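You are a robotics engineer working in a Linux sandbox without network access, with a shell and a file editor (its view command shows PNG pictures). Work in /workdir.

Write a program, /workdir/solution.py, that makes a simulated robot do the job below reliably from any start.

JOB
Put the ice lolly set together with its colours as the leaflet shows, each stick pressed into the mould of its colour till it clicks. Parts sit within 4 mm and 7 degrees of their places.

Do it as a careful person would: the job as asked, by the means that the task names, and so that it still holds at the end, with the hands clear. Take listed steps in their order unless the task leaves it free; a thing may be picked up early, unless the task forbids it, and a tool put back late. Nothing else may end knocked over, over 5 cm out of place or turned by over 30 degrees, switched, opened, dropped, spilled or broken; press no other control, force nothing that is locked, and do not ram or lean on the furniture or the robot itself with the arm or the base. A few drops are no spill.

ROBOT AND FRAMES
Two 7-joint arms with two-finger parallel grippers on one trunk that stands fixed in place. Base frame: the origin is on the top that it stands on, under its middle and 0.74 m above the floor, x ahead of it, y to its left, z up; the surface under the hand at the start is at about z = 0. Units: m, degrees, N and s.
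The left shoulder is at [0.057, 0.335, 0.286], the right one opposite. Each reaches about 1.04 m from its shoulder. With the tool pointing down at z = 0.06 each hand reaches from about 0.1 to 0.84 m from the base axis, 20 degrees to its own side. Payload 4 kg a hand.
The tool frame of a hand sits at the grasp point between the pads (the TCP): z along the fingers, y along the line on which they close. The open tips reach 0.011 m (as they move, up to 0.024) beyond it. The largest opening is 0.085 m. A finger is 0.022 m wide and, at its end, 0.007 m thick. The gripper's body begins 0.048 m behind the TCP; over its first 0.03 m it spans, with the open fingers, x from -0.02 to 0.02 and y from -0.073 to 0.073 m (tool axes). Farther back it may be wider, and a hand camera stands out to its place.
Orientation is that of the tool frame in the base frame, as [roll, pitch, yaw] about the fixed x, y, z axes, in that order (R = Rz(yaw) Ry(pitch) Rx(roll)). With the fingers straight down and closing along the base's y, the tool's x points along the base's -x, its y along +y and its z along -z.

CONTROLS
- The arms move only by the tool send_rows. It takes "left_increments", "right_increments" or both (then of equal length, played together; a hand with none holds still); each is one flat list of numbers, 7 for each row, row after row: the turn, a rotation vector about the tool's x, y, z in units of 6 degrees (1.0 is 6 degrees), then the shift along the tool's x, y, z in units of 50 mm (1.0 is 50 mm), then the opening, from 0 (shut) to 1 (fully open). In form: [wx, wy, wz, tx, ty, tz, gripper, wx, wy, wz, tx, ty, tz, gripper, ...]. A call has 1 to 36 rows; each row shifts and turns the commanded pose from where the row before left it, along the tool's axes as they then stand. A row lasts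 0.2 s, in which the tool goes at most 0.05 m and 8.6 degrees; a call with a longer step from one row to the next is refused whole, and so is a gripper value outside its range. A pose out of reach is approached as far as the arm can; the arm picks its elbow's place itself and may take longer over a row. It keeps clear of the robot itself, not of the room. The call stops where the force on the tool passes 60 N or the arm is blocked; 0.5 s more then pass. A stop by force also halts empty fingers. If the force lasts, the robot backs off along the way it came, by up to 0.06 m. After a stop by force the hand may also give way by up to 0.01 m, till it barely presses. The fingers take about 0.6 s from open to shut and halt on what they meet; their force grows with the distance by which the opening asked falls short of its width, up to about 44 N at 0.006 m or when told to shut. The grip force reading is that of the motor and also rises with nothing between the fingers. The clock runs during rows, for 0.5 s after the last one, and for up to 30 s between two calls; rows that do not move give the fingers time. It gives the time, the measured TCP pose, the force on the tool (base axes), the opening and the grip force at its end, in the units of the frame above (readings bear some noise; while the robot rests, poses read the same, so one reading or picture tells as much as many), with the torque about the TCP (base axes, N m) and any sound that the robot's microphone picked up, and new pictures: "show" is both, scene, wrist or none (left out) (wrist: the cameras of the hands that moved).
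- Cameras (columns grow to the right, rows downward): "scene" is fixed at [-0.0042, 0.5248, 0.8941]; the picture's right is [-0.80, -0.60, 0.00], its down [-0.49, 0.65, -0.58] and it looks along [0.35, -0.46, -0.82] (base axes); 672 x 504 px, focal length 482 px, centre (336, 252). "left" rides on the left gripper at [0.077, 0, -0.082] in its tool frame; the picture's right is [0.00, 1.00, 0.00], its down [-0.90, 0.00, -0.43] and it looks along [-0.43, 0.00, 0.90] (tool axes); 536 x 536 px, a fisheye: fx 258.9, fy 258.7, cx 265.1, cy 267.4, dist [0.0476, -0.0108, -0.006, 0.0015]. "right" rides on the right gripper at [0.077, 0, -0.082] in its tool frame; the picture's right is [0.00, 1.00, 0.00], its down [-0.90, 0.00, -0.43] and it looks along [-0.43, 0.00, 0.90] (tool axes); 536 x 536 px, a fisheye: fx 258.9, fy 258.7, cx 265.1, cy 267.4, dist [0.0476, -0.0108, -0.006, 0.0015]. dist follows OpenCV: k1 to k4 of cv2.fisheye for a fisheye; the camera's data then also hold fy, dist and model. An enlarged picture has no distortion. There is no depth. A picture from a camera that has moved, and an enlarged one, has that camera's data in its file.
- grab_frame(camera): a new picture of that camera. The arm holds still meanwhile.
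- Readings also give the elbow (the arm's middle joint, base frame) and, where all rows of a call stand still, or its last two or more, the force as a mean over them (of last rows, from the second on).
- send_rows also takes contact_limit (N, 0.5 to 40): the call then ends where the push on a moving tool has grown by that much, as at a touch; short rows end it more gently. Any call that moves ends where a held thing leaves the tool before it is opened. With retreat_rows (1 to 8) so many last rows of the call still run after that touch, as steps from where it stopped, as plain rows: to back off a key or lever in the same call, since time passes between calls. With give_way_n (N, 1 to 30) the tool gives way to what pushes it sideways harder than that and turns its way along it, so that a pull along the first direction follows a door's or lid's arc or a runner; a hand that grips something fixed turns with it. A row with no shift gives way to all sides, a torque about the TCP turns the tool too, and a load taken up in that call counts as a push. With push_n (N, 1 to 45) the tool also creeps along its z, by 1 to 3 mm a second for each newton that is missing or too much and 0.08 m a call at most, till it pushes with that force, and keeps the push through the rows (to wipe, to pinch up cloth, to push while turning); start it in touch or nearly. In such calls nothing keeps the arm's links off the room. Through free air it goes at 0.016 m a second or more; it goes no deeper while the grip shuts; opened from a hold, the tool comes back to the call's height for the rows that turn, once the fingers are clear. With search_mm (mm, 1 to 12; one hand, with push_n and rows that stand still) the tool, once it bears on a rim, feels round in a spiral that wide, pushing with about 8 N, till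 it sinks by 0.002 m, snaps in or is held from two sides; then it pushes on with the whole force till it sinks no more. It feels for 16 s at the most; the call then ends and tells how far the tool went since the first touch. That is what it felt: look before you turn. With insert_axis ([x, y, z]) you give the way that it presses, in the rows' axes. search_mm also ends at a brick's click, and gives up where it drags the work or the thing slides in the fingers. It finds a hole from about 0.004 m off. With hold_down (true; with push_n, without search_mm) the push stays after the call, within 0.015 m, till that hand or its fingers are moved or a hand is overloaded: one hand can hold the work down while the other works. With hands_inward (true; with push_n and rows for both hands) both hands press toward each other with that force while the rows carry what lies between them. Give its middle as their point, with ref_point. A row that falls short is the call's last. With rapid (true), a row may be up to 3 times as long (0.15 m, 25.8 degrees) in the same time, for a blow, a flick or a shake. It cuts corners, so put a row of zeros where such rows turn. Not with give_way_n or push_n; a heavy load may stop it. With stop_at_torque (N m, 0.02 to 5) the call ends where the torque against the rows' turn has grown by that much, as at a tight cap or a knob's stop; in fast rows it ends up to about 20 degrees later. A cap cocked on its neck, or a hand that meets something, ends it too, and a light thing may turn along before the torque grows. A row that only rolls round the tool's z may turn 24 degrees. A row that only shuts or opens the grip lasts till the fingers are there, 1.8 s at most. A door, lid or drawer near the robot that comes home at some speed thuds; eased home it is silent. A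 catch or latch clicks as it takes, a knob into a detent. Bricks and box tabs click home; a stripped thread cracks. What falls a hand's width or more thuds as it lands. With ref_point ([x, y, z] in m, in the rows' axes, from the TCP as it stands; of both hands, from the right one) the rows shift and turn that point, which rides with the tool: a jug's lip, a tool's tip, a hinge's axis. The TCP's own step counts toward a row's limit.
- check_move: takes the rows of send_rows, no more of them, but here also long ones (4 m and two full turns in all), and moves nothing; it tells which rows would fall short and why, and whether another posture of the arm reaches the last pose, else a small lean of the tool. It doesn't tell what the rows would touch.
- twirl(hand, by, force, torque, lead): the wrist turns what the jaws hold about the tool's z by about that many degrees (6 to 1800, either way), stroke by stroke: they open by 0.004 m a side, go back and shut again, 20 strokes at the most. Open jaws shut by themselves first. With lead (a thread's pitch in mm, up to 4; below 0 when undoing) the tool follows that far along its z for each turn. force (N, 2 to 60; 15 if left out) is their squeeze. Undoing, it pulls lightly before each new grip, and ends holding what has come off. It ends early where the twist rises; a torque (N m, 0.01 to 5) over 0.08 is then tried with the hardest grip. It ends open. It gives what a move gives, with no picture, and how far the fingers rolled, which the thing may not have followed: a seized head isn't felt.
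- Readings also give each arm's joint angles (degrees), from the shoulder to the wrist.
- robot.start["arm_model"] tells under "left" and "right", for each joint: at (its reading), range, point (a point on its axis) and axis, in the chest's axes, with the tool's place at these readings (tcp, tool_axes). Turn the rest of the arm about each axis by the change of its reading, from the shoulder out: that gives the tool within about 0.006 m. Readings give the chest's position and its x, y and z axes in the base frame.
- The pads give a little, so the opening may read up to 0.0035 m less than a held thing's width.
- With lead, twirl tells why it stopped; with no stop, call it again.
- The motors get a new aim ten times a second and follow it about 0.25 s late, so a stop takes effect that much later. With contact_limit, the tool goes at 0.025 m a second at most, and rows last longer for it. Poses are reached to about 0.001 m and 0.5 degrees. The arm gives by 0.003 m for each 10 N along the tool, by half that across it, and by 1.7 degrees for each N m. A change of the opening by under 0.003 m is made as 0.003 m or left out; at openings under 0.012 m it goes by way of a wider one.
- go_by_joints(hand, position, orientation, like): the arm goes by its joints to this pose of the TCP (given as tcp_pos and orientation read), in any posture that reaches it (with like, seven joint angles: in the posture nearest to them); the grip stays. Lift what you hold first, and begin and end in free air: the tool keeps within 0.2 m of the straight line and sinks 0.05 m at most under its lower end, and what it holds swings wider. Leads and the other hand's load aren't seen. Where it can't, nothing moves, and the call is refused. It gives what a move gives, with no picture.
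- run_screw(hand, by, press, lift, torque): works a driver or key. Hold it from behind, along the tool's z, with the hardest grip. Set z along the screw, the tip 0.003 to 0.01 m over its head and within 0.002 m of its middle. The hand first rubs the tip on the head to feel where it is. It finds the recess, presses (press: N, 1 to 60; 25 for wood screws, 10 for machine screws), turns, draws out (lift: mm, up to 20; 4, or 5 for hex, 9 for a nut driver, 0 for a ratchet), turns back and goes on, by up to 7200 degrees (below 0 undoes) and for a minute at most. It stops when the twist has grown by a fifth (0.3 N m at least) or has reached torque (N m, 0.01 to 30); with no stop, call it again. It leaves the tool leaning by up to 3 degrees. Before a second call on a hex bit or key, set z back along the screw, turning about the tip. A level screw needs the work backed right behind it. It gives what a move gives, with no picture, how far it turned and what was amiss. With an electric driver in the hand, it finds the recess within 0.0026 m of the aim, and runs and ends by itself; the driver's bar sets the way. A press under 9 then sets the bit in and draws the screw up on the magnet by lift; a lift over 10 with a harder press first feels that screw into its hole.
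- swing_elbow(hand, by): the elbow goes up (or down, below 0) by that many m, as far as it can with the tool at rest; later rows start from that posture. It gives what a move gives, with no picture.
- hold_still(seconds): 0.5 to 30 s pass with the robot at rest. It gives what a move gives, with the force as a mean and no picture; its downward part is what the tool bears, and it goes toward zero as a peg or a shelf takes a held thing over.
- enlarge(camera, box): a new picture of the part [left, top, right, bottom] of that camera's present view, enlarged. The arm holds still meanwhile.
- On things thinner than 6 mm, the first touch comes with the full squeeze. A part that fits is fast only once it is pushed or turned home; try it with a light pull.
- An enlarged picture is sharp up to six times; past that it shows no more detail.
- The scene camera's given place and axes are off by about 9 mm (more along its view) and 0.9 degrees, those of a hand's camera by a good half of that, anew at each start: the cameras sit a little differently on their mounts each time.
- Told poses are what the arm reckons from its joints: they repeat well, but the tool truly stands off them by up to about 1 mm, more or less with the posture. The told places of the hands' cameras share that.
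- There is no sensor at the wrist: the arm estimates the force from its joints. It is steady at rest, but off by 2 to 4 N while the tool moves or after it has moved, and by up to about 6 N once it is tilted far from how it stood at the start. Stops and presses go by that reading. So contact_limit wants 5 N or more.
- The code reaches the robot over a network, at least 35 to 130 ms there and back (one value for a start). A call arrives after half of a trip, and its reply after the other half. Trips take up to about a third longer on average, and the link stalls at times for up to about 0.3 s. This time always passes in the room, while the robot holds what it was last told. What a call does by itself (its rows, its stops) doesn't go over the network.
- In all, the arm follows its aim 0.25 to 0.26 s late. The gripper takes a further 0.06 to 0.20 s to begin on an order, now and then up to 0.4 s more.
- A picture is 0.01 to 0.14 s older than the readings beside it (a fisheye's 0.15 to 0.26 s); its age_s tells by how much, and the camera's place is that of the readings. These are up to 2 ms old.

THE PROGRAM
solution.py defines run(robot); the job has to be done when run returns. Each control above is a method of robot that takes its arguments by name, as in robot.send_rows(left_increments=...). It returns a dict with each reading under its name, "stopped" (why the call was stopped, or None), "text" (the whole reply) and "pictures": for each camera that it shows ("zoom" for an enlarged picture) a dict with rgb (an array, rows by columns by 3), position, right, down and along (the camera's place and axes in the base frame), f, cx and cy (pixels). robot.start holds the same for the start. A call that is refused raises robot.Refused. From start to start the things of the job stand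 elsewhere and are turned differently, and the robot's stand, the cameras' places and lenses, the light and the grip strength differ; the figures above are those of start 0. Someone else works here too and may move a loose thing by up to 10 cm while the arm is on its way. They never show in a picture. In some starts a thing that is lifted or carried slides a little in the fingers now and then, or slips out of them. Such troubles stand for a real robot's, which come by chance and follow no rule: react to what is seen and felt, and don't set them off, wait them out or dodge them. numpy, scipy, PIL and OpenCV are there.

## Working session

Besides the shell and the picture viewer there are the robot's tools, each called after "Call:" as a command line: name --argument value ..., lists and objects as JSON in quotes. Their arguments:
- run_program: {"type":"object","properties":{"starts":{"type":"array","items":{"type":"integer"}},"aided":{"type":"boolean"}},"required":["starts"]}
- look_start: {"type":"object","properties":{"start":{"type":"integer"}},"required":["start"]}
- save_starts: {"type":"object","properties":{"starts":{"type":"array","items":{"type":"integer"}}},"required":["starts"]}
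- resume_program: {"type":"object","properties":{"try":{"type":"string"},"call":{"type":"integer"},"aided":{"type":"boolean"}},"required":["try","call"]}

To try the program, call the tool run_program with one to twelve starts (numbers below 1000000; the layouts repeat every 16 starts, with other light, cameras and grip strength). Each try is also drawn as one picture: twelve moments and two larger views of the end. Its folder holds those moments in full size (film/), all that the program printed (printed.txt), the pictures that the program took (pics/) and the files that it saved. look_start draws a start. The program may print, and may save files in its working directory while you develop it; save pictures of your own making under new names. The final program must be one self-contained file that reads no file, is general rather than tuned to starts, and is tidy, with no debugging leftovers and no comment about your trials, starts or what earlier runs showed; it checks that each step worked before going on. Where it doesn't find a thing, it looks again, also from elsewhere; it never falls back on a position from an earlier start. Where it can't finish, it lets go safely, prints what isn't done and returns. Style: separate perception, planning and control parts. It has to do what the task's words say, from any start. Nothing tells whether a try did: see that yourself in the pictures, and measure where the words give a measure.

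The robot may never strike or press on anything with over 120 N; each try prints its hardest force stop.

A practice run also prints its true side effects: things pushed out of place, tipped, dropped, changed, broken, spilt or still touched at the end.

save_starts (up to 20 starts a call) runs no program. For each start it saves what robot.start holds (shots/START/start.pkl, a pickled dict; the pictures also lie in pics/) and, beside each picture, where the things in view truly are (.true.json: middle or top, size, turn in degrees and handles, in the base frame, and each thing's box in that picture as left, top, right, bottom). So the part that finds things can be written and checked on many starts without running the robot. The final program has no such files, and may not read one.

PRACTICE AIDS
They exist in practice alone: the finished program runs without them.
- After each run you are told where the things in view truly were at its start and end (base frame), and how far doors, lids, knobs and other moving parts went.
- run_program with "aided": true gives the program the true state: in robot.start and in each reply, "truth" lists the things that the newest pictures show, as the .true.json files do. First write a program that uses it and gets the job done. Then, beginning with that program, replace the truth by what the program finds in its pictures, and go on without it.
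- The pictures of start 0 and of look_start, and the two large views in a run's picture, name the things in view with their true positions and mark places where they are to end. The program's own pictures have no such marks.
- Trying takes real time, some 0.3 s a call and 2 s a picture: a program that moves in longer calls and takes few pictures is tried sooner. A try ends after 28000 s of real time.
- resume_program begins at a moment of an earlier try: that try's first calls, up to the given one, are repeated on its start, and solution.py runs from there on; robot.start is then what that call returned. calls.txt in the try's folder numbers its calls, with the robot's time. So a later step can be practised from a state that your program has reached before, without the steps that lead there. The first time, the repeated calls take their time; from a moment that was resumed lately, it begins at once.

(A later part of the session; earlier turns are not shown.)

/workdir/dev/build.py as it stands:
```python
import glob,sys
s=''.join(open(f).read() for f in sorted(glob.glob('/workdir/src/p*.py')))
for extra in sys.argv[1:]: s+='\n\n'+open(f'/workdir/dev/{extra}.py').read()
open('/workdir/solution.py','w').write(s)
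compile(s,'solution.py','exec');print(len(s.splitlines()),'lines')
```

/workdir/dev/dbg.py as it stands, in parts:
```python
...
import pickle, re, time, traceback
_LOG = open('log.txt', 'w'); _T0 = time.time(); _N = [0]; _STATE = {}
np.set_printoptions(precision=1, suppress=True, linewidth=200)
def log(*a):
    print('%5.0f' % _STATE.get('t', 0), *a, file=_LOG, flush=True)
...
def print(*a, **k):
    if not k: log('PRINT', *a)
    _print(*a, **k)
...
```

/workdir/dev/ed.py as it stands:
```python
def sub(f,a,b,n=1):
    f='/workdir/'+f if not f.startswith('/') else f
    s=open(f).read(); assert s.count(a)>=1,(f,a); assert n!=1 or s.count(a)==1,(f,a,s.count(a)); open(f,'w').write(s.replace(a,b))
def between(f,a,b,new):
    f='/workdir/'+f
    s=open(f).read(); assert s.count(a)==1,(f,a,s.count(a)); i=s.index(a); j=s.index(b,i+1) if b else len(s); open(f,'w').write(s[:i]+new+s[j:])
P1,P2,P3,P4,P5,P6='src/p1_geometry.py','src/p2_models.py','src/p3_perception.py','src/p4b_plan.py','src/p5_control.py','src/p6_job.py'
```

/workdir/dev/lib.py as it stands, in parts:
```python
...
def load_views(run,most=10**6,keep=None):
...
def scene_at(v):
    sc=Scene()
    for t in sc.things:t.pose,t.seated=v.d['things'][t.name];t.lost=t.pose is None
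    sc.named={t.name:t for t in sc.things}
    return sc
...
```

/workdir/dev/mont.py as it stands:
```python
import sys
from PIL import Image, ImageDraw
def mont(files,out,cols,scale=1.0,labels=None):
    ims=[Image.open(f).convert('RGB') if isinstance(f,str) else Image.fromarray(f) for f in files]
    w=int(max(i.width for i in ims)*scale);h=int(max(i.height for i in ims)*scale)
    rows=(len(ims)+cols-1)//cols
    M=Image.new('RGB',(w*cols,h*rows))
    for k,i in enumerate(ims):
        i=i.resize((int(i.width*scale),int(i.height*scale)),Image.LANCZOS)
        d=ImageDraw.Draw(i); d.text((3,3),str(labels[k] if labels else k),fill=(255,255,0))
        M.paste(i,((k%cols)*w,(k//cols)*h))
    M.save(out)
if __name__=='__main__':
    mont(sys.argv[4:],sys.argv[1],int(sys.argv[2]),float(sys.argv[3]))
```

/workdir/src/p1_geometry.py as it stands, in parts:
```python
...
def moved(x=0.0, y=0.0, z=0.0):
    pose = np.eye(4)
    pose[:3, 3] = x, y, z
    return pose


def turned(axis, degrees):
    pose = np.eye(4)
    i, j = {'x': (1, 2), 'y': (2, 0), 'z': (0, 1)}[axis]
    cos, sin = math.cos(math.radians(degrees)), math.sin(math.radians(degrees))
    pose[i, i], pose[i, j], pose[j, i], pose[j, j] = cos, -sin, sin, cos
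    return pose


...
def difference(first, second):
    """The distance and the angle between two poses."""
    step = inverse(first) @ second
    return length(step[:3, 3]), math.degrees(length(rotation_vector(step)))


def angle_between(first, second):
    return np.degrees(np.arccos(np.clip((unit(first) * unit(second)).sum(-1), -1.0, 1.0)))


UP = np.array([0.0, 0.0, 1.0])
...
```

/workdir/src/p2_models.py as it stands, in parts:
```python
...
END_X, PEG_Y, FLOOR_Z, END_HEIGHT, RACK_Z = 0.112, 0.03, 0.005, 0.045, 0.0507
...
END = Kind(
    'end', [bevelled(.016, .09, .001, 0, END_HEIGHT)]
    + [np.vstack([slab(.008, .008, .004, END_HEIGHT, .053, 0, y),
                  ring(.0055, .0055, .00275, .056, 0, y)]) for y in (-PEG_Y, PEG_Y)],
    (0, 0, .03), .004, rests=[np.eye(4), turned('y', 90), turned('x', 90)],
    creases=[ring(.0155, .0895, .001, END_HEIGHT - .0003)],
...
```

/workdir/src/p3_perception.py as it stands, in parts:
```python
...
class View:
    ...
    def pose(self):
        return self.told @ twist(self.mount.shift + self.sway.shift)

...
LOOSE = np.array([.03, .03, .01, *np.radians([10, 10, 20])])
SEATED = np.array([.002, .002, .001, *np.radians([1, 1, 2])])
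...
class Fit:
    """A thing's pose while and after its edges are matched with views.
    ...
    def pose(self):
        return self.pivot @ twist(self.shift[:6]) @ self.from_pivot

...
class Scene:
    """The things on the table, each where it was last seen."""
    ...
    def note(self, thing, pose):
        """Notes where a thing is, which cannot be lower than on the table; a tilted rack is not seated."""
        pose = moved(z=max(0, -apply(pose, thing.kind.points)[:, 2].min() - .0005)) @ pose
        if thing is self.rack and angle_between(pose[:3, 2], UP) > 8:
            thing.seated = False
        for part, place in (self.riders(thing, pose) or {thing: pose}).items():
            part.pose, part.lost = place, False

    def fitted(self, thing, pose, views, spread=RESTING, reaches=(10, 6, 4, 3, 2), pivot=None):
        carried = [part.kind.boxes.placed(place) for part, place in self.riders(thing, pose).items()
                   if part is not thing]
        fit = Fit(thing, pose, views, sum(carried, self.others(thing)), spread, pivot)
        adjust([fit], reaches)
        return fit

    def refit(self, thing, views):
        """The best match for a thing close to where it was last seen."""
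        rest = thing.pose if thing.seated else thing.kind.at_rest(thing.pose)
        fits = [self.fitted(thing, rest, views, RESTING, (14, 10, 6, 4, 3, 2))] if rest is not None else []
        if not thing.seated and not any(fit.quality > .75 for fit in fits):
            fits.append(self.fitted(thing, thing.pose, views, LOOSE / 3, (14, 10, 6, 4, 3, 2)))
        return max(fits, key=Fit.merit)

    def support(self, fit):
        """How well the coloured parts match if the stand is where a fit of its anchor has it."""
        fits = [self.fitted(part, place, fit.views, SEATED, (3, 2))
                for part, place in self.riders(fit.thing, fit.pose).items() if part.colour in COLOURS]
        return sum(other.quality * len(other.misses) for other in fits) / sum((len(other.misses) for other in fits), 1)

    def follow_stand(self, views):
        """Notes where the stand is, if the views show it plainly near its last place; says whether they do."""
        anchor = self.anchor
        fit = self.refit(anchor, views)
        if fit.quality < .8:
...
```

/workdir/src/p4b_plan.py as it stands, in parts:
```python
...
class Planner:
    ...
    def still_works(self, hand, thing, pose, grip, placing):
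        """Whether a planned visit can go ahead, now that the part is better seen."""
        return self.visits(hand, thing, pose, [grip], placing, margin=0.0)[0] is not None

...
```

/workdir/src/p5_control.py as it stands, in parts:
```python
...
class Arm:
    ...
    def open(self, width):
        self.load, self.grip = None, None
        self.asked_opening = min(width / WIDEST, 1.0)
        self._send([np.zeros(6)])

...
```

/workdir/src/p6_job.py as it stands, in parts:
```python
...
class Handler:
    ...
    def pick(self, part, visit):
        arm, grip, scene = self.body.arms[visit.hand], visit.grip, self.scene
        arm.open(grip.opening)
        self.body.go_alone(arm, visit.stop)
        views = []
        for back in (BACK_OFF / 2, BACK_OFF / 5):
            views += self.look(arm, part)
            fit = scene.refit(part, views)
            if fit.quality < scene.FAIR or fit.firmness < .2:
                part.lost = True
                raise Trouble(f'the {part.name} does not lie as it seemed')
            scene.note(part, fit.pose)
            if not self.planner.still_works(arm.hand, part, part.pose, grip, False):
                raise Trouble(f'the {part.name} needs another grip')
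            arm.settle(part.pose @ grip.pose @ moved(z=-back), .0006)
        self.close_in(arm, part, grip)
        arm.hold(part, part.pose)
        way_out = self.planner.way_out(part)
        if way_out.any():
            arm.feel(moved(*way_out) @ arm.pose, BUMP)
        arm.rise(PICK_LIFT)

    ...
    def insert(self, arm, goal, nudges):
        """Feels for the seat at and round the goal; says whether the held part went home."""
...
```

```bash
cd /workdir && python - <<'E'
import cv2,numpy as np
ims=[cv2.resize(cv2.imread('runs/030_start1005/v%03d.jpg'%n),(640,640),interpolation=cv2.INTER_AREA) for n in (38,40,42,44,46,36)]
cv2.imwrite('/tmp/m.png',np.vstack([np.hstack(ims[:3]),np.hstack(ims[3:])]))
E
```

```text
(no output)
```

View /tmp/m.png

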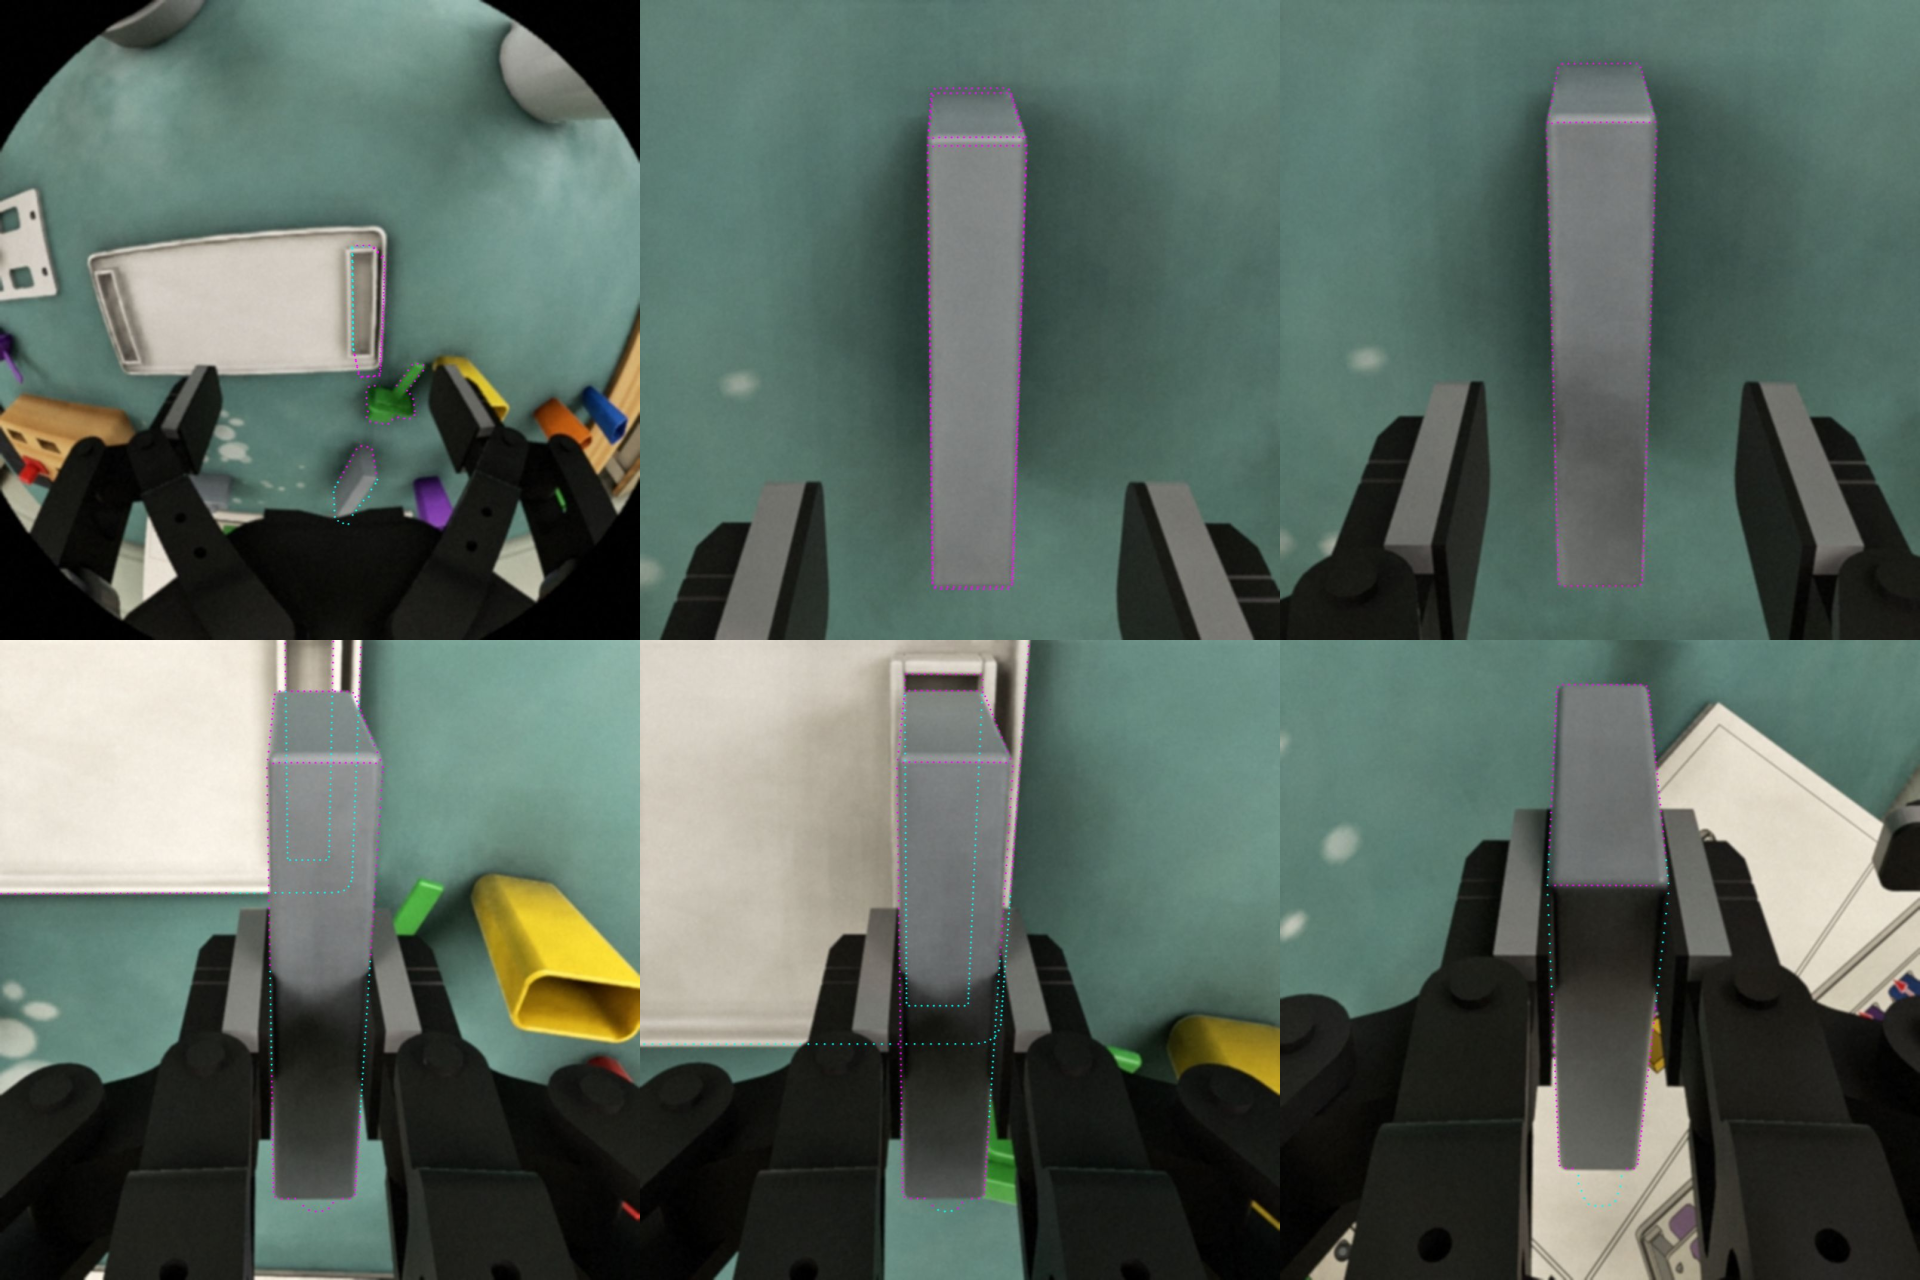

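```bash
cd /workdir && sed -n '/^def outline/,/^def edge_offsets/p' src/p3_perception.py; sed -n '/^class Fit/,/^def adjust/p' src/p3_perception.py; grep -n "ANY_LEVELS =" -B2 -A2 src/p3_perception.py; grep -n "def lowest" -A5 src/p1_geometry.py
```

```text
def outline(view, kind, pose, spacing):
    """Points along the edges that a part shows in a view, the edges' directions, and which are creases."""
    eye, normal = view.pose[:3, 3], pose[:3, 2]
    facing = inverse(framed(eye, apply(pose, kind.points.mean(0)) - eye, view.pose[:3, 1]))

    def flat(points):
        local = apply(facing, points)
        return local[:, :2] / np.maximum(local[:, 2:], .01)

    def along(loop):
        edges = np.roll(loop, -1, axis=0) - loop
        shown = np.radians(angle_between(loop - eye, loop + edges - eye)) * view.focus[0]
        marks = np.arange(spacing / 2, shown.sum(), spacing)
        edge = np.searchsorted(np.cumsum(shown), marks)
        share = 1 - (np.cumsum(shown)[edge] - marks) / shown[edge]
        return np.hstack([loop[edge] + share[:, None] * edges[edge], unit(edges[edge])])

    def left_of_eye(found):
        return (np.cross(normal, found[:, 3:]) * unit(eye - found[:, :3])).sum(1)

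    hulls = [apply(pose, hull) for hull in kind.hulls]
    loops = [hull[cv2.convexHull(flat(hull).astype(np.float32), returnPoints=False)[:, 0]]
             for hull in hulls]
    samples = []
    for loop in loops:
        found = along(loop)
        for other in (flat(other) for other in loops if other is not loop):
            inward = unit(np.roll(other, -1, axis=0) - other)[:, ::-1] * [-1, 1]
            depth = flat(found[:, :3]) @ inward.T - (other * inward).sum(1)
            found = found[depth.min(1) < -1.0 / view.focus[0]]
        samples.append(found)
    for rim in (apply(pose, rim) for rim in kind.rims):
        if angle_between(eye - rim.mean(0), normal) < 60:
            found = along(rim)
            found[left_of_eye(found) > 0, :3] -= kind.rim_depth * normal
            samples.append(found)
    borders = sum(map(len, samples))
    for crease in (apply(pose, crease) for crease in kind.creases):
        if view.grain > 1.2 and angle_between(eye - crease.mean(0), normal) < 70:
            found = along(crease)
            found = found[left_of_eye(found) < -.1]
            samples.append(found[~view.hidden(found[:, :3], kind.solid.placed(pose))])
    samples = np.vstack(samples)
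    return samples[:, :3], samples[:, 3:], np.arange(len(samples)) >= borders


def edge_offsets(view, colour, pixels, normals, creases, reach):
class Fit:
    """A thing's pose while and after its edges are matched with views.

    The last number of its shift is by how many pixels blur makes the thing look swollen.
    """

    def __init__(self, thing, pose, views, others, spread=RESTING, pivot=None):
        self.thing, self.others, self.spread = thing, others, np.append(spread, .3)
        self.views = [view for view in views if view.enlarged_for is not thing] or views
        self.pivot = moved(*apply(pose, thing.kind.core)) if pivot is None else pivot
        self.from_pivot = inverse(self.pivot) @ pose
        self.shift = np.zeros(7)
        self.misses, self.leverage = np.zeros(0), np.zeros((0, 7))

    @property
    def pose(self):
        return self.pivot @ twist(self.shift[:6]) @ self.from_pivot

    def match(self, view, reach):
        """The offsets to the view's edges, and how they change with the thing and the camera."""
        points, ways, creases = outline(view, self.thing.kind, self.pose, max(3.0, reach / 2) * view.grain)
        shown = view.framing(view.pixels(points), 6) & ~view.hidden(points, self.others)
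        shown &= angle_between(points - view.pose[:3, 3], view.pose[:3, 2]) < 60
        points, ways, creases = points[shown], ways[shown], creases[shown]
        if not len(points):
            return np.zeros(0), np.zeros((0, 7)), np.zeros((0, 6))
        pixels = view.pixels(points)
        gradients = (view.pixels(points[:, None] + 1e-5 * np.eye(3)) - pixels[:, None]) / 1e-5
        normals = unit(np.einsum('ni,nij->nj', ways, gradients))[:, ::-1] * [1, -1]
        pull = np.einsum('nij,nj->ni', gradients, normals)
        offsets = edge_offsets(view, self.thing.colour, pixels, normals, creases, reach * view.grain)

        def leverage(frame):
            return np.hstack([pull @ frame[:3, :3], np.cross(points - frame[:3, 3], pull) @ frame[:3, :3]])

        by_thing = np.column_stack([leverage(self.pivot @ moved(*self.shift[:3])), ~creases])
        return ((offsets - self.shift[6] * ~creases) / view.grain, by_thing / view.grain,
                -leverage(view.pose) / view.grain)

    @property
    def firmness(self):
        """The share of edges that match, among those that hold the pose in its weakest direction."""
        weights = np.abs(self.leverage[:, :6])
        return ((np.abs(self.misses) < 1.2) @ weights / (weights.sum(0) + 1e-9)).min()

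    def body_labels(self):
        """For points throughout the thing and for each view, the label there; 'dark' if hidden."""
        kind = self.thing.kind
        inner = apply(self.pose, np.vstack([probes(kind, 0)[0] @ kind.rests[0][:3, :3] + kind.core, *kind.lips]))
        return np.concatenate([np.where(view.hidden(inner, self.others), DARK, view.labels_at(inner))
                               for view in self.views])

    @property
    def shown(self):
        return np.mean(self.body_labels != DARK)

    def quality(self):
        """From 0 to 1: the share of edges that match times the share of the body in its colour."""
        labels, colour = self.body_labels[self.body_labels != DARK], self.thing.colour
        commonest = COLOURS[np.bincount(labels, minlength=len(LABELS))[-len(COLOURS):].argmax()]
        if len(labels) < 10 or colour in COLOURS and colour != commonest:
            return 0.0
        alike = likeness(colour)[labels]
        share = min(np.mean(alike > 0), 2 * np.mean(alike > 1.5 * FAINT))
        return np.sum(np.abs(self.misses) < 1.2) / (len(self.misses) + 20) * share

    def merit(self):
        """The quality, less a little where the thing was free to lean."""
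        return self.quality - .06 * (self.spread[2] > SEATED[2])


def adjust(fits, reaches=(10, 6, 4, 3, 2), slacks=()):
26-# The heights on which a part may have come to rest: table, draining hole, board, rack, block or moulds.
27-IN_BLOCK_LEVEL = 0.006
28:ANY_LEVELS = (0.0, IN_BLOCK_LEVEL, .016, .03, .056, .08)
29-
30-
139:    def lowest(self, poses):
140-        """The height of the lowest corner, with the boxes carried to each of the poses."""
141-        rows = np.einsum('mj,nji->mni', poses[:, 2], self.poses)
142-        return (rows[..., 3] - (np.abs(rows[..., :3]) * self.halves).sum(-1)).min(1)
143-
144-    def clearance(self, poses, others, enough=0.03):
```

```bash
cd /workdir && python - <<'E'
exec(open('/workdir/dev/ed.py').read())
sub(P3,"""            fits.append(self.fitted(thing, thing.pose, views, LOOSE / 3, (14, 10, 6, 4, 3, 2)))
        return max(fits, key=Fit.merit)
""","""            fits.append(self.fitted(thing, thing.pose, views, LOOSE / 3, (14, 10, 6, 4, 3, 2)))
        best = max(fits, key=Fit.merit)
        return self.either_way_up(best) if thing.kind is END else best

    def either_way_up(self, fit):
        \"\"\"An end looks much the same on its pegs; takes the way up that matches and stands on the table.\"\"\"
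        def merit(other):
            lowest = END.solid.lowest(other.pose[None])[0]
            return other.quality - 25 * max(min(lowest, .008), -3 * lowest) + .03 * (other is fit)

        upturned = fit.pose @ moved(z=END_HEIGHT) @ turned('x', 180)
        return max(fit, self.fitted(fit.thing, upturned, fit.views, SEATED, (3, 2)), key=merit)
""")
E
cat > /tmp/te.py <<'E'
import sys,re;sys.path.insert(0,'/workdir/dev')
from lib import *
runs=sys.argv[1:]
for run in runs:
    L=[(m.group(1),int(m.group(2))) for m in re.finditer(r'refit (\w+ end) v(\d+)',open(f'/workdir/runs/{run}/log.txt').read())][:8]
    want={n+k for _,n in L for k in (-3,-2,-1,0)}
    V=load_views(run,max(want),keep=lambda n,d:n in want)
    prev=None
    for name,n in L:
        ns=[n-1,n] if prev!=(name,n-2) else [n-3,n-2,n-1,n]
        prev=(name,n)
        sc=scene_at(V[n]);th=sc.named[name]
        views=[V[k] for k in ns]
        for v in views:
            v.enlarged_for=th if v.distortion is not None and len(np.atleast_1d(v.distortion)) and np.any(v.distortion) and V[v.no+1 if v.no+1<len(V) else v.no] is not v and V[v.no+1].grain>1.05 else None
        old=Scene.either_way_up;out={}
        def spy(self,fit):
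            out['a']=fit;out['b']=self.fitted(fit.thing,fit.pose@moved(z=END_HEIGHT)@turned('x',180),fit.views,SEATED,(3,2));return old(self,fit)
        Scene.either_way_up=spy;f=sc.refit(th,views);Scene.either_way_up=old
        lo=lambda f:END.solid.lowest(f.pose[None])[0]*1e3
        print(run,name,n,'up %.0f'%angle_between(out['a'].pose[:3,2],UP),'as is q%.2f low%.1f'%(out['a'].quality,lo(out['a'])),'| flipped q%.2f low%.1f'%(out['b'].quality,lo(out['b'])),'FLIP' if f is not out['a'] else '')
E
OMP_NUM_THREADS=1 timeout 550 python /tmp/te.py 030_start1005 029_start80 030_start1001 030_start1002 030_start1000 027_start73 027_start72 027_start84 2>&1 | tail -70
```

```text
030_start1005 second end 18 up 0 as is q0.81 low-0.1 | flipped q0.82 low-11.0 
030_start1005 second end 20 up 0 as is q0.77 low-0.2 | flipped q0.70 low-11.5 
030_start1005 second end 26 up 90 as is q0.63 low-0.6 | flipped q0.86 low-1.2 FLIP
030_start1005 second end 28 up 90 as is q0.70 low-0.9 | flipped q0.90 low-1.4 FLIP
030_start1005 second end 40 up 0 as is q0.85 low9.5 | flipped q0.83 low-1.8 FLIP
030_start1005 second end 42 up 1 as is q0.86 low8.2 | flipped q0.89 low-2.2 FLIP
030_start1005 second end 73 up 0 as is q0.73 low0.2 | flipped q0.60 low-9.4 
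030_start1005 second end 75 up 1 as is q0.90 low9.1 | flipped q0.86 low-1.5 FLIP
029_start80 second end 16 up 0 as is q0.88 low0.2 | flipped q0.87 low-10.6 
029_start80 second end 18 up 0 as is q0.90 low0.1 | flipped q0.91 low-11.1 
029_start80 second end 32 up 90 as is q0.78 low0.1 | flipped q0.56 low0.4 
029_start80 second end 34 up 90 as is q0.78 low-0.1 | flipped q0.64 low-0.5 
029_start80 first end 50 up 0 as is q0.87 low-0.3 | flipped q0.86 low-11.5 
029_start80 first end 52 up 0 as is q0.86 low-0.2 | flipped q0.89 low-12.1 
030_start1001 first end 14 up 0 as is q0.86 low-0.1 | flipped q0.86 low-11.2 
030_start1001 first end 16 up 0 as is q0.76 low-0.4 | flipped q0.74 low-11.8 
030_start1001 first end 31 up 90 as is q0.82 low5.3 | flipped q0.77 low5.8 
030_start1001 first end 33 up 90 as is q0.88 low5.1 | flipped q0.79 low4.8 
030_start1001 first end 37 up 92 as is q0.79 low4.4 | flipped q0.70 low4.1 
030_start1001 first end 39 up 93 as is q0.82 low2.6 | flipped q0.73 low2.6 
030_start1001 first end 54 up 0 as is q0.81 low-0.3 | flipped q0.82 low-11.5 
030_start1001 first end 56 up 0 as is q0.81 low-0.2 | flipped q0.86 low-11.3 
030_start1002 second end 16 up 0 as is q0.84 low-0.2 | flipped q0.79 low-11.0 
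030_start1002 second end 18 up 0 as is q0.84 low-0.1 | flipped q0.83 low-10.8 
030_start1002 first end 26 up 0 as is q0.86 low-0.1 | flipped q0.85 low-11.1 
030_start1002 first end 28 up 0 as is q0.87 low-0.1 | flipped q0.89 low-11.1 
030_start1002 first end 35 up 90 as is q0.83 low4.2 | flipped q0.76 low4.1 
030_start1002 first end 37 up 90 as is q0.75 low1.1 | flipped q0.57 low1.0 
030_start1002 first end 49 up 90 as is q0.83 low-0.2 | flipped q0.66 low-0.8 
030_start1002 first end 51 up 90 as is q0.85 low-0.3 | flipped q0.67 low-0.7 
030_start1000 first end 14 up 0 as is q0.89 low-0.2 | flipped q0.89 low-11.8 
030_start1000 first end 16 up 0 as is q0.90 low-0.1 | flipped q0.92 low-11.9 
030_start1000 second end 24 up 0 as is q0.86 low0.1 | flipped q0.84 low-10.8 
030_start1000 second end 26 up 0 as is q0.90 low0.2 | flipped q0.90 low-11.0 
030_start1000 second end 33 up 97 as is q0.86 low1.2 | flipped q0.76 low1.3 
030_start1000 second end 35 up 97 as is q0.90 low0.8 | flipped q0.80 low1.0 
030_start1000 second end 42 up 90 as is q0.86 low-2.0 | flipped q0.73 low-2.1 
030_start1000 second end 44 up 90 as is q0.76 low-0.6 | flipped q0.78 low-1.8 
027_start73 first end 14 up 0 as is q0.79 low-0.4 | flipped q0.86 low-11.6 
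027_start73 first end 16 up 0 as is q0.92 low-0.6 | flipped q0.91 low-11.7 
027_start73 second end 24 up 0 as is q0.89 low-0.4 | flipped q0.87 low-12.0 
027_start73 second end 26 up 0 as is q0.91 low-0.7 | flipped q0.91 low-11.9 
027_start73 second end 33 up 0 as is q0.87 low-0.2 | flipped q0.88 low-11.7 
027_start73 second end 35 up 0 as is q0.89 low-0.4 | flipped q0.89 low-11.7 
027_start72 first end 14 up 0 as is q0.86 low0.0 | flipped q0.83 low-10.7 
027_start72 first end 16 up 0 as is q0.87 low-0.2 | flipped q0.87 low-11.7 
027_start72 second end 24 up 0 as is q0.87 low-0.2 | flipped q0.86 low-11.6 
027_start72 second end 26 up 0 as is q0.90 low-0.3 | flipped q0.90 low-11.5 
027_start84 first end 14 up 0 as is q0.79 low-0.1 | flipped q0.87 low-13.1 
027_start84 first end 16 up 0 as is q0.84 low-0.4 | flipped q0.93 low-13.7 
027_start84 first end 27 up 90 as is q0.73 low-7.5 | flipped q0.58 low-7.6 
027_start84 first end 29 up 90 as is q0.79 low-4.9 | flipped q0.69 low-5.0 
027_start84 second end 45 up 1 as is q0.89 low-3.0 | flipped q0.89 low-14.1 
027_start84 second end 47 up 0 as is q0.75 low-0.5 | flipped q0.87 low-13.7 
```

```bash
cd /workdir && python - <<'E'
exec(open('/workdir/dev/ed.py').read())
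sub(P3,"return other.quality - 25 * max(min(lowest, .008), -3 * lowest) + .03 * (other is fit)","return other.quality - 25 * max(min(lowest, .008), -3 * (lowest + .002), 0) + .05 * (other is fit)")
sub(P6,"""            scene.note(part, fit.pose)
            if not self.planner.still_works(arm.hand, part, part.pose, grip, False):
""","""            upturned = difference(part.pose, fit.pose)[1] > 90
            scene.note(part, fit.pose)
            if upturned or not self.planner.still_works(arm.hand, part, part.pose, grip, False):
""")
E
sed -i 's/\[:8\]/[:24]/' /tmp/te.py; OMP_NUM_THREADS=1 timeout 550 python /tmp/te.py 030_start1005 2>&1 | tail -70; grep -n "def difference" -A5 src/p1_geometry.py; grep -n "def probes" -A22 src/p3_perception.py;  grep -n "def guesses" -A45 src/p3_perception.py
```

```text
030_start1005 second end 18 up 0 as is q0.81 low-0.1 | flipped q0.82 low-11.0 
030_start1005 second end 20 up 0 as is q0.77 low-0.2 | flipped q0.70 low-11.5 
030_start1005 second end 26 up 90 as is q0.63 low-0.6 | flipped q0.86 low-1.2 FLIP
030_start1005 second end 28 up 90 as is q0.70 low-0.9 | flipped q0.90 low-1.4 FLIP
030_start1005 second end 40 up 0 as is q0.85 low9.5 | flipped q0.83 low-1.8 FLIP
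030_start1005 second end 42 up 1 as is q0.86 low8.2 | flipped q0.89 low-2.2 FLIP
030_start1005 second end 73 up 0 as is q0.73 low0.2 | flipped q0.60 low-9.4 
030_start1005 second end 75 up 1 as is q0.90 low9.1 | flipped q0.86 low-1.5 FLIP
030_start1005 second end 106 up 0 as is q0.85 low9.1 | flipped q0.83 low-1.8 FLIP
030_start1005 second end 108 up 1 as is q0.88 low8.9 | flipped q0.89 low-1.5 FLIP
030_start1005 second end 139 up 1 as is q0.85 low8.7 | flipped q0.85 low-1.8 FLIP
030_start1005 second end 141 up 1 as is q0.85 low9.2 | flipped q0.86 low-1.4 FLIP
030_start1005 second end 172 up 0 as is q0.86 low9.8 | flipped q0.86 low-1.2 FLIP
030_start1005 second end 174 up 1 as is q0.89 low9.7 | flipped q0.88 low-1.4 FLIP
030_start1005 second end 205 up 1 as is q0.86 low8.5 | flipped q0.86 low-2.4 FLIP
030_start1005 second end 207 up 1 as is q0.74 low8.9 | flipped q0.68 low-1.7 FLIP
030_start1005 second end 238 up 1 as is q0.83 low9.1 | flipped q0.85 low-1.3 FLIP
030_start1005 second end 240 up 0 as is q0.87 low9.6 | flipped q0.86 low-1.5 FLIP
030_start1005 second end 271 up 1 as is q0.85 low8.3 | flipped q0.82 low-2.6 FLIP
030_start1005 second end 273 up 1 as is q0.87 low8.9 | flipped q0.90 low-1.5 FLIP
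030_start1005 second end 304 up 0 as is q0.84 low9.8 | flipped q0.83 low-1.2 FLIP
030_start1005 second end 306 up 1 as is q0.86 low9.0 | flipped q0.88 low-1.5 FLIP
030_start1005 second end 312 up 90 as is q0.79 low-0.0 | flipped q0.74 low-0.8 
030_start1005 second end 314 up 89 as is q0.84 low-1.3 | flipped q0.72 low-1.2 
95:def difference(first, second):
96-    """The distance and the angle between two poses."""
97-    step = inverse(first) @ second
98-    return length(step[:3, 3]), math.degrees(length(rotation_vector(step)))
99-
100-
142:def probes(kind, number):
143-    """Points in a part and points beside it, relative to its core, for one of its attitudes."""
144-    if kind is LEAFLET:
145-        return tuple(points - kind.core for points in LEAFLET_PROBES)
146-    pose = kind.attitudes[number]
147-    solid, random = kind.solid.placed(pose), np.random.default_rng(0)
148-    faces = solid.halves.prod(1) / solid.halves.min(1)
149-    chosen = random.choice(len(faces), 300, p=faces / faces.sum())
150-    local = random.uniform(-1, 1, (300, 3)) * np.maximum(solid.halves[chosen] - .002, 0)
151-    inner = np.einsum('nij,nj->ni', solid.poses[chosen, :3, :3], local) + solid.poses[chosen, :3, 3]
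152-    ways = np.column_stack([unit(random.normal(size=(3000, 2))), np.zeros(3000)])
153-    outer = np.tile(inner, (10, 1)) + ways * random.uniform(1, 5, (3000, 1)) * kind.cell
154-    plumb = outer[:, None] * [1, 1, 0] + np.linspace(0, inner[:, 2].max(), 30)[:, None] * UP
155-    gaps = solid.distances(plumb).min((1, 2))
156-    outer = outer[(gaps > kind.cell) & (gaps < 3 * kind.cell)]
157-    core = apply(pose, kind.core)
158-    return inner[:90] - core, outer[:90] - core
159-
160-
161-class Volume:
162-    """Evidence for a colour on a grid of cells, worked out only where it is asked for."""
163-
164-    def __init__(self, views, colour, cell, centre, radius, taken):
191:def guesses(views, thing, centre, radius, taken, attitudes, levels):
192-    """Poses within a radius at which the thing's colour fills its shape, best first."""
193-    kind = thing.kind
194-    volume = Volume(views, thing.colour, kind.cell, centre, radius + kind.radius + 6 * kind.cell, taken)
195-    span = np.arange(-radius, radius, kind.cell)
196-    floor = np.stack(np.meshgrid(span + centre[0], span + centre[1], [0.0]), axis=-1).reshape(-1, 3)
197-    floor = floor[length(floor[:, :2] - centre[:2]) < radius]
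198-    found = []
199-    for (number, rest), level in itertools.product(enumerate(attitudes), levels):
200-        core = apply(rest, kind.core)
201-        anchors = volume.steps(floor + (core[2] + level) * UP - volume.corner)
202-        anchors = anchors[volume[anchors] > .15]
203-        beside = volume[anchors[:, None] + volume.steps(ring(1, 1, .5, 0) * 2 * kind.radius)].mean(1)
204-        chosen = np.argsort(beside - volume[anchors])[:1500]
205-        anchors, beside = anchors[chosen], beside[chosen]
206-        if not len(anchors):
207-            continue
208-        period = 180 if kind is not LEAFLET and abs(rest[2, 2]) > .99 else 360
209-        yaws = np.arange(0, period, min(12.0, math.degrees(1.2 * kind.cell / kind.radius)))
210-        inside, around = (volume[anchors[:, None] + np.array(
211-            [volume.steps(apply(turned('z', yaw), points)) for yaw in yaws])[:, None]].mean(-1)
212-            for points in probes(kind, number))
213-        scores, places = inside - .7 * around - .5 * beside, volume.points(anchors)
214-        for _ in range(3):
215-            at_yaw, at_place = np.unravel_index(scores.argmax(), scores.shape)
216-            pose = moved(*places[at_place, :2], level) @ turned('z', yaws[at_yaw]) @ moved(*-core[:2]) @ rest
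217-            found.append((scores[at_yaw, at_place] - .2 * (number > 0 and kind is not STICK), pose))
218-            scores[np.ix_(np.abs(wrapped((yaws - yaws[at_yaw]) * 360 / period)) < 35 * 360 / period,
219-                          length(places - places[at_place]) < kind.radius)] = -2
220-    found.sort(key=lambda guess: -guess[0])
221-    return [pose for score, pose in found if score > max(.45, found[0][0] - .5)]
222-
223-
224-def outline(view, kind, pose, spacing):
225-    """Points along the edges that a part shows in a view, the edges' directions, and which are creases."""
226-    eye, normal = view.pose[:3, 3], pose[:3, 2]
227-    facing = inverse(framed(eye, apply(pose, kind.points.mean(0)) - eye, view.pose[:3, 1]))
228-
229-    def flat(points):
230-        local = apply(facing, points)
231-        return local[:, :2] / np.maximum(local[:, 2:], .01)
232-
233-    def along(loop):
234-        edges = np.roll(loop, -1, axis=0) - loop
235-        shown = np.radians(angle_between(loop - eye, loop + edges - eye)) * view.focus[0]
236-        marks = np.arange(spacing / 2, shown.sum(), spacing)
```

```bash
cd /workdir && OMP_NUM_THREADS=1 python dev/mkres.py 030_start1005 39 "rack" && python dev/build.py dbg xres && sed -n 108,116p runs/030_start1005/calls.txt
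```

```text
2303 lines
108 267.9 s go_by_joints
109 269.4 s send_rows
110 269.5 s grab_frame
111 272.4 s go_by_joints
112 272.5 s grab_frame
113 281.1 s send_rows
114 283.8 s go_by_joints
115 283.8 s grab_frame
116 284.0 s enlarge
```

Call:
resume_program --try "030_start1005" --call 112 --aided true

```text
start 1005: the program ran to its end; ended at 273 s after 0 calls; force stops 0; side effects: none; picture: runs/031_start1005/film.png
truly, at the start (base frame, m): lolly stand base middle [0.283, 0.059, 0.008], turned -87.0 degrees; stand end middle [0.629, 0.378, 0.028], turned -177.0 degrees; stand end middle [0.532, -0.023, 0.028], turned -177.0 degrees; mould rack middle [0.209, -0.259, 0.014], turned -89.0 degrees; red lolly mould middle [0.454, 0.328, 0.04], turned -23.0 degrees; orange lolly mould middle [0.42, 0.427, 0.04], turned -52.0 degrees; yellow lolly mould middle [0.343, 0.267, 0.04], turned -97.0 degrees; green lolly mould middle [0.581, 0.499, 0.04], turned 18.0 degrees; blue lolly mould middle [0.412, 0.506, 0.04], turned 31.0 degrees; purple lolly mould middle [0.54, 0.283, 0.04], turned -89.0 degrees; red lolly stick middle [0.499, -0.277, 0.052], turned -90.0 degrees; orange lolly stick middle [0.584, -0.32, 0.018], turned 44.0 degrees; yellow lolly stick middle [0.573, -0.205, 0.018], turned 12.0 degrees; green lolly stick middle [0.435, 0.208, 0.018], turned 64.0 degrees; blue lolly stick middle [0.421, -0.01, 0.018], turned -104.0 degrees; purple lolly stick middle [0.336, -0.269, 0.018], turned -42.0 degrees
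truly, at the end (base frame, m): lolly stand base middle [0.283, 0.059, 0.008], turned -87.0 degrees; stand end middle [0.488, 0.176, 0.028], turned 74.0 degrees; stand end middle [0.532, -0.023, 0.028], turned -177.0 degrees; mould rack middle [0.209, -0.259, 0.014], turned -89.0 degrees; red lolly mould middle [0.454, 0.328, 0.04], turned -23.0 degrees; orange lolly mould middle [0.42, 0.427, 0.04], turned -52.0 degrees; yellow lolly mould middle [0.343, 0.267, 0.04], turned -97.0 degrees; green lolly mould middle [0.581, 0.499, 0.04], turned 18.0 degrees; blue lolly mould middle [0.412, 0.506, 0.04], turned 31.0 degrees; purple lolly mould middle [0.54, 0.283, 0.04], turned -89.0 degrees; red lolly stick middle [0.499, -0.277, 0.052], turned -90.0 degrees; orange lolly stick middle [0.584, -0.32, 0.018], turned 44.0 degrees; yellow lolly stick middle [0.573, -0.205, 0.018], turned 12.0 degrees; green lolly stick middle [0.366, 0.21, 0.018], turned 74.0 degrees; blue lolly stick middle [0.421, -0.01, 0.018], turned -104.0 degrees; purple lolly stick middle [0.336, -0.269, 0.018], turned -42.0 degrees
rt, goals(), shunned)
  File "solution.py", line 2229, in new
    if after: after(self, r, time.process_time() - t, *a, **k)
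              ~~~~~^^^^^^^^^^^^^^^^^^^^^^^^^^^^^^^^^^^^^^^^^^^
  File "solution.py", line 2266, in <lambda>
    _wrap(Planner, 'transfer', after=lambda s, p, dt, th, *a: th in s.things and log('PLAN #%d' % _STATE['n'], th.name, p and ('%.1f' % p.cost, _vs(th, p.picking), p.handover and _vs(th, p.handover.taking), _vs(th, p.placing)), '%.1fs' % dt))
                                                                                                  ~~~~~~^^^^^
KeyError: 'n'
```

```bash
cd /workdir && sed -i "s/_STATE = {}/_STATE = {'n': 0}/" dev/dbg.py && python dev/build.py dbg xres
```

```text
2303 lines
```

Call:
resume_program --try "030_start1005" --call 112 --aided true

```text
start 1005: the program ran to its end; ended at 649 s after 229 calls; force stops 0; side effects: none; picture: runs/032_start1005/film.png
truly, at the start (base frame, m): lolly stand base middle [0.283, 0.059, 0.008], turned -87.0 degrees; stand end middle [0.629, 0.378, 0.028], turned -177.0 degrees; stand end middle [0.532, -0.023, 0.028], turned -177.0 degrees; mould rack middle [0.209, -0.259, 0.014], turned -89.0 degrees; red lolly mould middle [0.454, 0.328, 0.04], turned -23.0 degrees; orange lolly mould middle [0.42, 0.427, 0.04], turned -52.0 degrees; yellow lolly mould middle [0.343, 0.267, 0.04], turned -97.0 degrees; green lolly mould middle [0.581, 0.499, 0.04], turned 18.0 degrees; blue lolly mould middle [0.412, 0.506, 0.04], turned 31.0 degrees; purple lolly mould middle [0.54, 0.283, 0.04], turned -89.0 degrees; red lolly stick middle [0.499, -0.277, 0.052], turned -90.0 degrees; orange lolly stick middle [0.584, -0.32, 0.018], turned 44.0 degrees; yellow lolly stick middle [0.573, -0.205, 0.018], turned 12.0 degrees; green lolly stick middle [0.435, 0.208, 0.018],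 turned 64.0 degrees; blue lolly stick middle [0.421, -0.01, 0.018], turned -104.0 degrees; purple lolly stick middle [0.336, -0.269, 0.018], turned -42.0 degrees
truly, at the end (base frame, m): lolly stand base middle [0.281, 0.059, 0.008], turned -87.0 degrees; stand end middle [0.275, 0.171, 0.033], turned -87.0 degrees; stand end middle [0.287, -0.053, 0.033], turned 93.0 degrees; mould rack middle [0.281, 0.058, 0.065], turned -87.0 degrees; red lolly mould middle [0.454, 0.328, 0.04], turned -23.0 degrees; orange lolly mould middle [0.42, 0.427, 0.04], turned -52.0 degrees; yellow lolly mould middle [0.343, 0.267, 0.04], turned -97.0 degrees; green lolly mould middle [0.581, 0.499, 0.04], turned 18.0 degrees; blue lolly mould middle [0.412, 0.506, 0.04], turned 31.0 degrees; purple lolly mould middle [0.54, 0.283, 0.04], turned -89.0 degrees; red lolly stick middle [0.499, -0.277, 0.052], turned -90.0 degrees; orange lolly stick middle [0.584, -0.32, 0.018], turned 44.0 degrees; yellow lolly stick middle [0.573, -0.205, 0.018], turned 12.0 degrees; green lolly stick middle [0.366, 0.21, 0.018], turned 74.0 degrees; blue lolly stick middle [0.421, -0.01, 0.018], turned -104.0 degrees; purple lolly stick middle [0.336, -0.269, 0.018], turned -42.0 degrees
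Trying again: the second end needs another grip.
Trying again: the second end is not where it was.
Looking everything over: the rack slipped out of the left hand.
Traceback (most recent call last):
  File "solution.py", line 2281, in run
    _run(_Robot(robot))
    ~~~~^^^^^^^^^^^^^^^
  File "solution.py", line 2180, in run
    job.build()
    ~~~~~~~~~^^
  File "solution.py", line 2158, in build
    self.install(part)
    ~~~~~~~~~~~~^^^^^^
  File "solution.py", line 2302, in _install
    if part.name == 'rack': raise SystemError('enough')
                            ^^^^^^^^^^^^^^^^^^^^^^^^^^^
SystemError: enough
```

```bash
cd /workdir && grep -v "seated\|DOUBT" runs/032_start1005/log.txt | cut -c1-170 | head -60
```

```text
    0 PLAN #0 second end ('0.9', 'right p0 lean0 pen0', None, 'right p0 lean0 pen0') 0.2s
  277    refit second end v2 q0.89 f0.98 n175 (489.1 177.0 54.1|179.8 0.1 74.5) shift [ 0.1 -0.  -0.2  0.   0.1 -0.   0.3] 
  277 PRINT Trying again: the second end needs another grip.
  277 PLAN #4 second end None 0.1s
  277 PLAN #4 second end None 1.0s
  277 PLAN #4 second end ('5.8', 'left p2 lean15 pen2', 'right p3 lean45 pen1', 'right p3 lean0 pen1') 0.5s
  301    refit second end v4 q0.85 f0.93 n176 (487.9 173.6 55.9|179.5 0.3 74.4) shift [-1.1 -3.6  0.3 -0.3 -0.3 -0.1  0.1] 
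  304    refit second end v6 q0.83 f0.82 n362 (488.4 173.6 56.8|178.9 -0.1 74.3) shift [ 0.9  0.1  0.9  0.3 -0.7 -0.1 -0.3] 
  307    #15 send l {'contact_limit': 6.0} [521.8 164.5  37.2] F [-0.3  0.4  1. ] w38.1 
  310 PLAN #17 second end ('4.7', None, 'right p3 lean60 pen1', 'right p3 lean0 pen1') 0.3s
  328    held second end v8 q0.47 f1.00 n25 (478.9 126.8 143.0|170.2 30.4 115.8) shift [-0.9  1.2  2.2 -0.4  2.5 -1.  -0. ] 0.9s
  328    held second end v10 q0.87 f0.94 n195 (480.1 124.8 141.0|166.2 27.2 115.4) shift [1.  0.8 0.3 0.3 3.7 0.5 0.1] 0.6s
  334    held second end v12 q0.90 f0.92 n411 (480.0 125.2 140.8|166.0 27.1 115.1) shift [ 0.1 -0.3  0.   0.  -0.   0.3  0.2] 1.1s
  339    #32 send r {'contact_limit': 6.0} [485.8 100.  126.2] F [-1.3 -3.  -1.4] w67.2 
  343    held second end v14 q0.88 f0.95 n186 (479.1 127.5 139.4|166.0 29.7 115.1) shift [-0.3  0.5  1.6  2.5  0.6 -0.  -0.1] 0.6s
  343 PLAN #37 second end ('1.4', None, None, 'right p3 lean3 pen0') 0.1s
  356    held second end v16 q0.85 f0.86 n217 (100.8 119.1 127.6|63.8 89.7 153.6) shift [ 1.6  0.9  0.8 -2.9 -0.4  0.2 -0.1] 0.6s
  365    #44 send r {'contact_limit': 6.0} [109.8 144.6  25.1] F [ 0.6 -0.7  2.8] w46.4 
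  368  look_at [281.8  58.5   5.1]
  380    refit base v19 q0.97 f0.97 n966 (282.1 59.2 -0.2|0.1 -0.1 -87.2) shift [ 0.3  0.6 -0.2 -0.1 -0.  -0.1  0.3] 
  380 PLAN #56 second end ('7.7', 'right p3 lean0 pen1', 'left p2 lean60 pen2', 'left p2 lean15 pen2') 0.2s
  385    refit second end v21 q0.78 f0.72 n251 (99.8 120.4 7.8|-80.3 89.9 10.0) shift [-0.4  0.4 -0.2  0.  -0.1  0.3  0.1] 
  388   ABSENT v22 ['second end']
  388 PRINT Trying again: the second end is not where it was.
  388 LOCATE second end
  388  look_at [100. 160.   0.]
  396    best second end v25 q0.75 f0.78 n203 (92.4 67.8 8.0|-125.5 90.0 -35.2) shift [ 0.6 -0.6 -0.  -0.  -0.  -0.9  0. ] 3.2s
  396 PLAN #71 second end ('8.3', 'right p3 lean0 pen1', 'left p2 lean45 pen2', 'left p2 lean15 pen2') 0.2s
  414    refit second end v27 q0.76 f0.74 n252 (95.0 68.5 8.9|94.4 83.8 -175.5) shift [ 2.7  0.6  0.6 -0.5  6.2 -0.3  0.2] 
  419    refit second end v29 q0.82 f0.82 n532 (93.6 68.8 8.1|96.8 88.1 -173.0) shift [-1.4  0.3 -4.3  0.3 -4.3  0.2  0.5] 
  422    #84 send r {'contact_limit': 6.0} [104.7  90.9  24.7] F [-0.4 -0.2  1. ] w67.2 
  426 PLAN #86 second end ('6.2', None, 'left p2 lean45 pen2', 'left p2 lean15 pen2') 0.2s
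  428   REFUSED go_by_joints it found no way there; nothing moved
  457    held second end v31 q0.85 f0.88 n226 (495.0 102.3 98.1|13.9 44.9 64.4) shift [ 0.   0.7  1.   0.1 -0.6 -0.3  0.1] 0.6s
  457    held second end v33 q0.88 f0.96 n165 (494.7 101.1 97.7|14.0 45.0 63.1) shift [-0.6 -1.2 -0.8 -0.2 -0.9  0.9  0. ] 
  461    held second end v35 q0.90 f0.92 n340 (494.6 100.9 97.6|14.0 45.0 63.2) shift [ 0.  -0.2 -0.1  0.1  0.  -0.1  0. ] 0.9s
  467    #106 send l {'contact_limit': 6.0} [491.4 143.7 134.1] F [ 0.  -0.3 -0.9] w38.1 
  471    held second end v37 q0.81 f0.86 n166 (494.3 101.1 98.0|14.2 45.1 63.8) shift [ 0.5 -0.3 -0.2  0.  -0.2 -0.4 -0.2] 0.6s
  471 PLAN #111 second end ('2.4', None, None, 'left p2 lean15 pen0') 0.1s
  485    held second end v39 q0.81 f0.75 n158 (276.4 168.9 124.5|-1.0 0.3 -87.3) shift [ 1.3  2.2  0.9  3.1 -1.1  0.1 -0.1] 0.6s
  485    refit base v39 q0.82 f0.72 n350 (280.1 57.2 -0.4|0.1 -0.1 -87.2) shift [-2.  -1.9 -0.4 -0.1 -0.1 -0.1  0. ] 
  493    held second end v41 q0.78 f0.79 n140 (276.9 168.5 30.6|1.6 -0.2 -87.1) shift [-0.3 -0.2 -2.2  3.   1.5 -0.1 -0.2] 0.6s
  493    refit base v41 q0.79 f0.67 n227 (277.6 57.4 -0.3|0.1 0.0 -87.1) shift [-2.4  0.2 -0.3  0.  -0.1  0.1 -0.5] 
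  496   insert (275.9 168.8 23.7|0.1 0.1 -87.2) goal (275.8 169.2 5.0|0.0 0.0 -87.2)
  502    #129 send l {'contact_limit': 6.0} [307.6 172.3  50.5] F [0.  0.  1.9] w16.0 row 10 : 
  502   inserted True [ 0.4 -0.   1.3]
  505    refit base v43 q0.80 f0.72 n328 (276.7 57.0 -0.5|0.1 0.0 -86.8) shift [-4.7 -0.3 -0.5  0.  -0.1  0.4 -0.3] 
  505 PLAN #133 first end ('0.8', 'left p0 lean0 pen0', None, 'left p0 lean0 pen0') 0.1s
  511    refit first end v45 q0.78 f0.85 n197 (532.8 -24.5 -0.1|-0.1 0.0 2.9) shift [ 0.2 -1.  -0.1 -0.1 -0.   0.1  0.1] 
  515    refit first end v47 q0.81 f0.81 n414 (532.7 -24.6 -0.2|-0.1 -0.0 2.8) shift [-0.2 -0.  -0.2 -0.1 -0.  -0.   0.1] 
  518    #144 send l {'contact_limit': 6.0} [532.4 -23.9  44.9] F [0.5 0.2 1. ] w38.1 
  522 PLAN #146 first end ('0.6', None, None, 'left p0 lean0 pen0') 0.1s
  527    held first end v49 q0.86 f0.93 n189 (285.3 -57.1 124.6|0.2 -0.2 -86.3) shift [-2.3 -2.3 -9.3  0.1  6.7 -0.2 -0. ] 0.6s
  527    refit base v49 q0.90 f0.91 n266 (282.3 56.2 0.1|0.0 -0.0 -86.8) shift [ 5.6 -0.7  0.1 -0.  -0.  -0.   0.3] 
  534    held first end v51 q0.86 f0.92 n196 (288.3 -55.2 29.8|-0.1 0.3 -86.7) shift [ 0.2  0.1 -0.3  0.1  0.1 -0.1 -0. ] 0.5s
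  534    refit base v51 q0.84 f0.80 n282 (282.9 56.1 -0.0|0.1 0.0 -87.0) shift [ 0.6 -0.2 -0.   0.  -0.1 -0.2  0.1] 
  538   insert (288.6 -55.7 24.2|0.0 0.2 -86.7) goal (288.8 -55.8 5.0|0.0 0.0 -87.0)
  544    #163 send l {'contact_limit': 6.0} [286.3 -53.5  51.3] F [0.6 1.5 2.2] w16.0 row 10 : 
  544   inserted True [-1.2  0.2 -0.1]
  546    refit base v53 q0.93 f0.92 n453 (282.1 56.3 0.1|0.1 -0.0 -87.0) shift [-0.8  0.3  0.1 -0.  -0.1 -0.1  0.1] 
```

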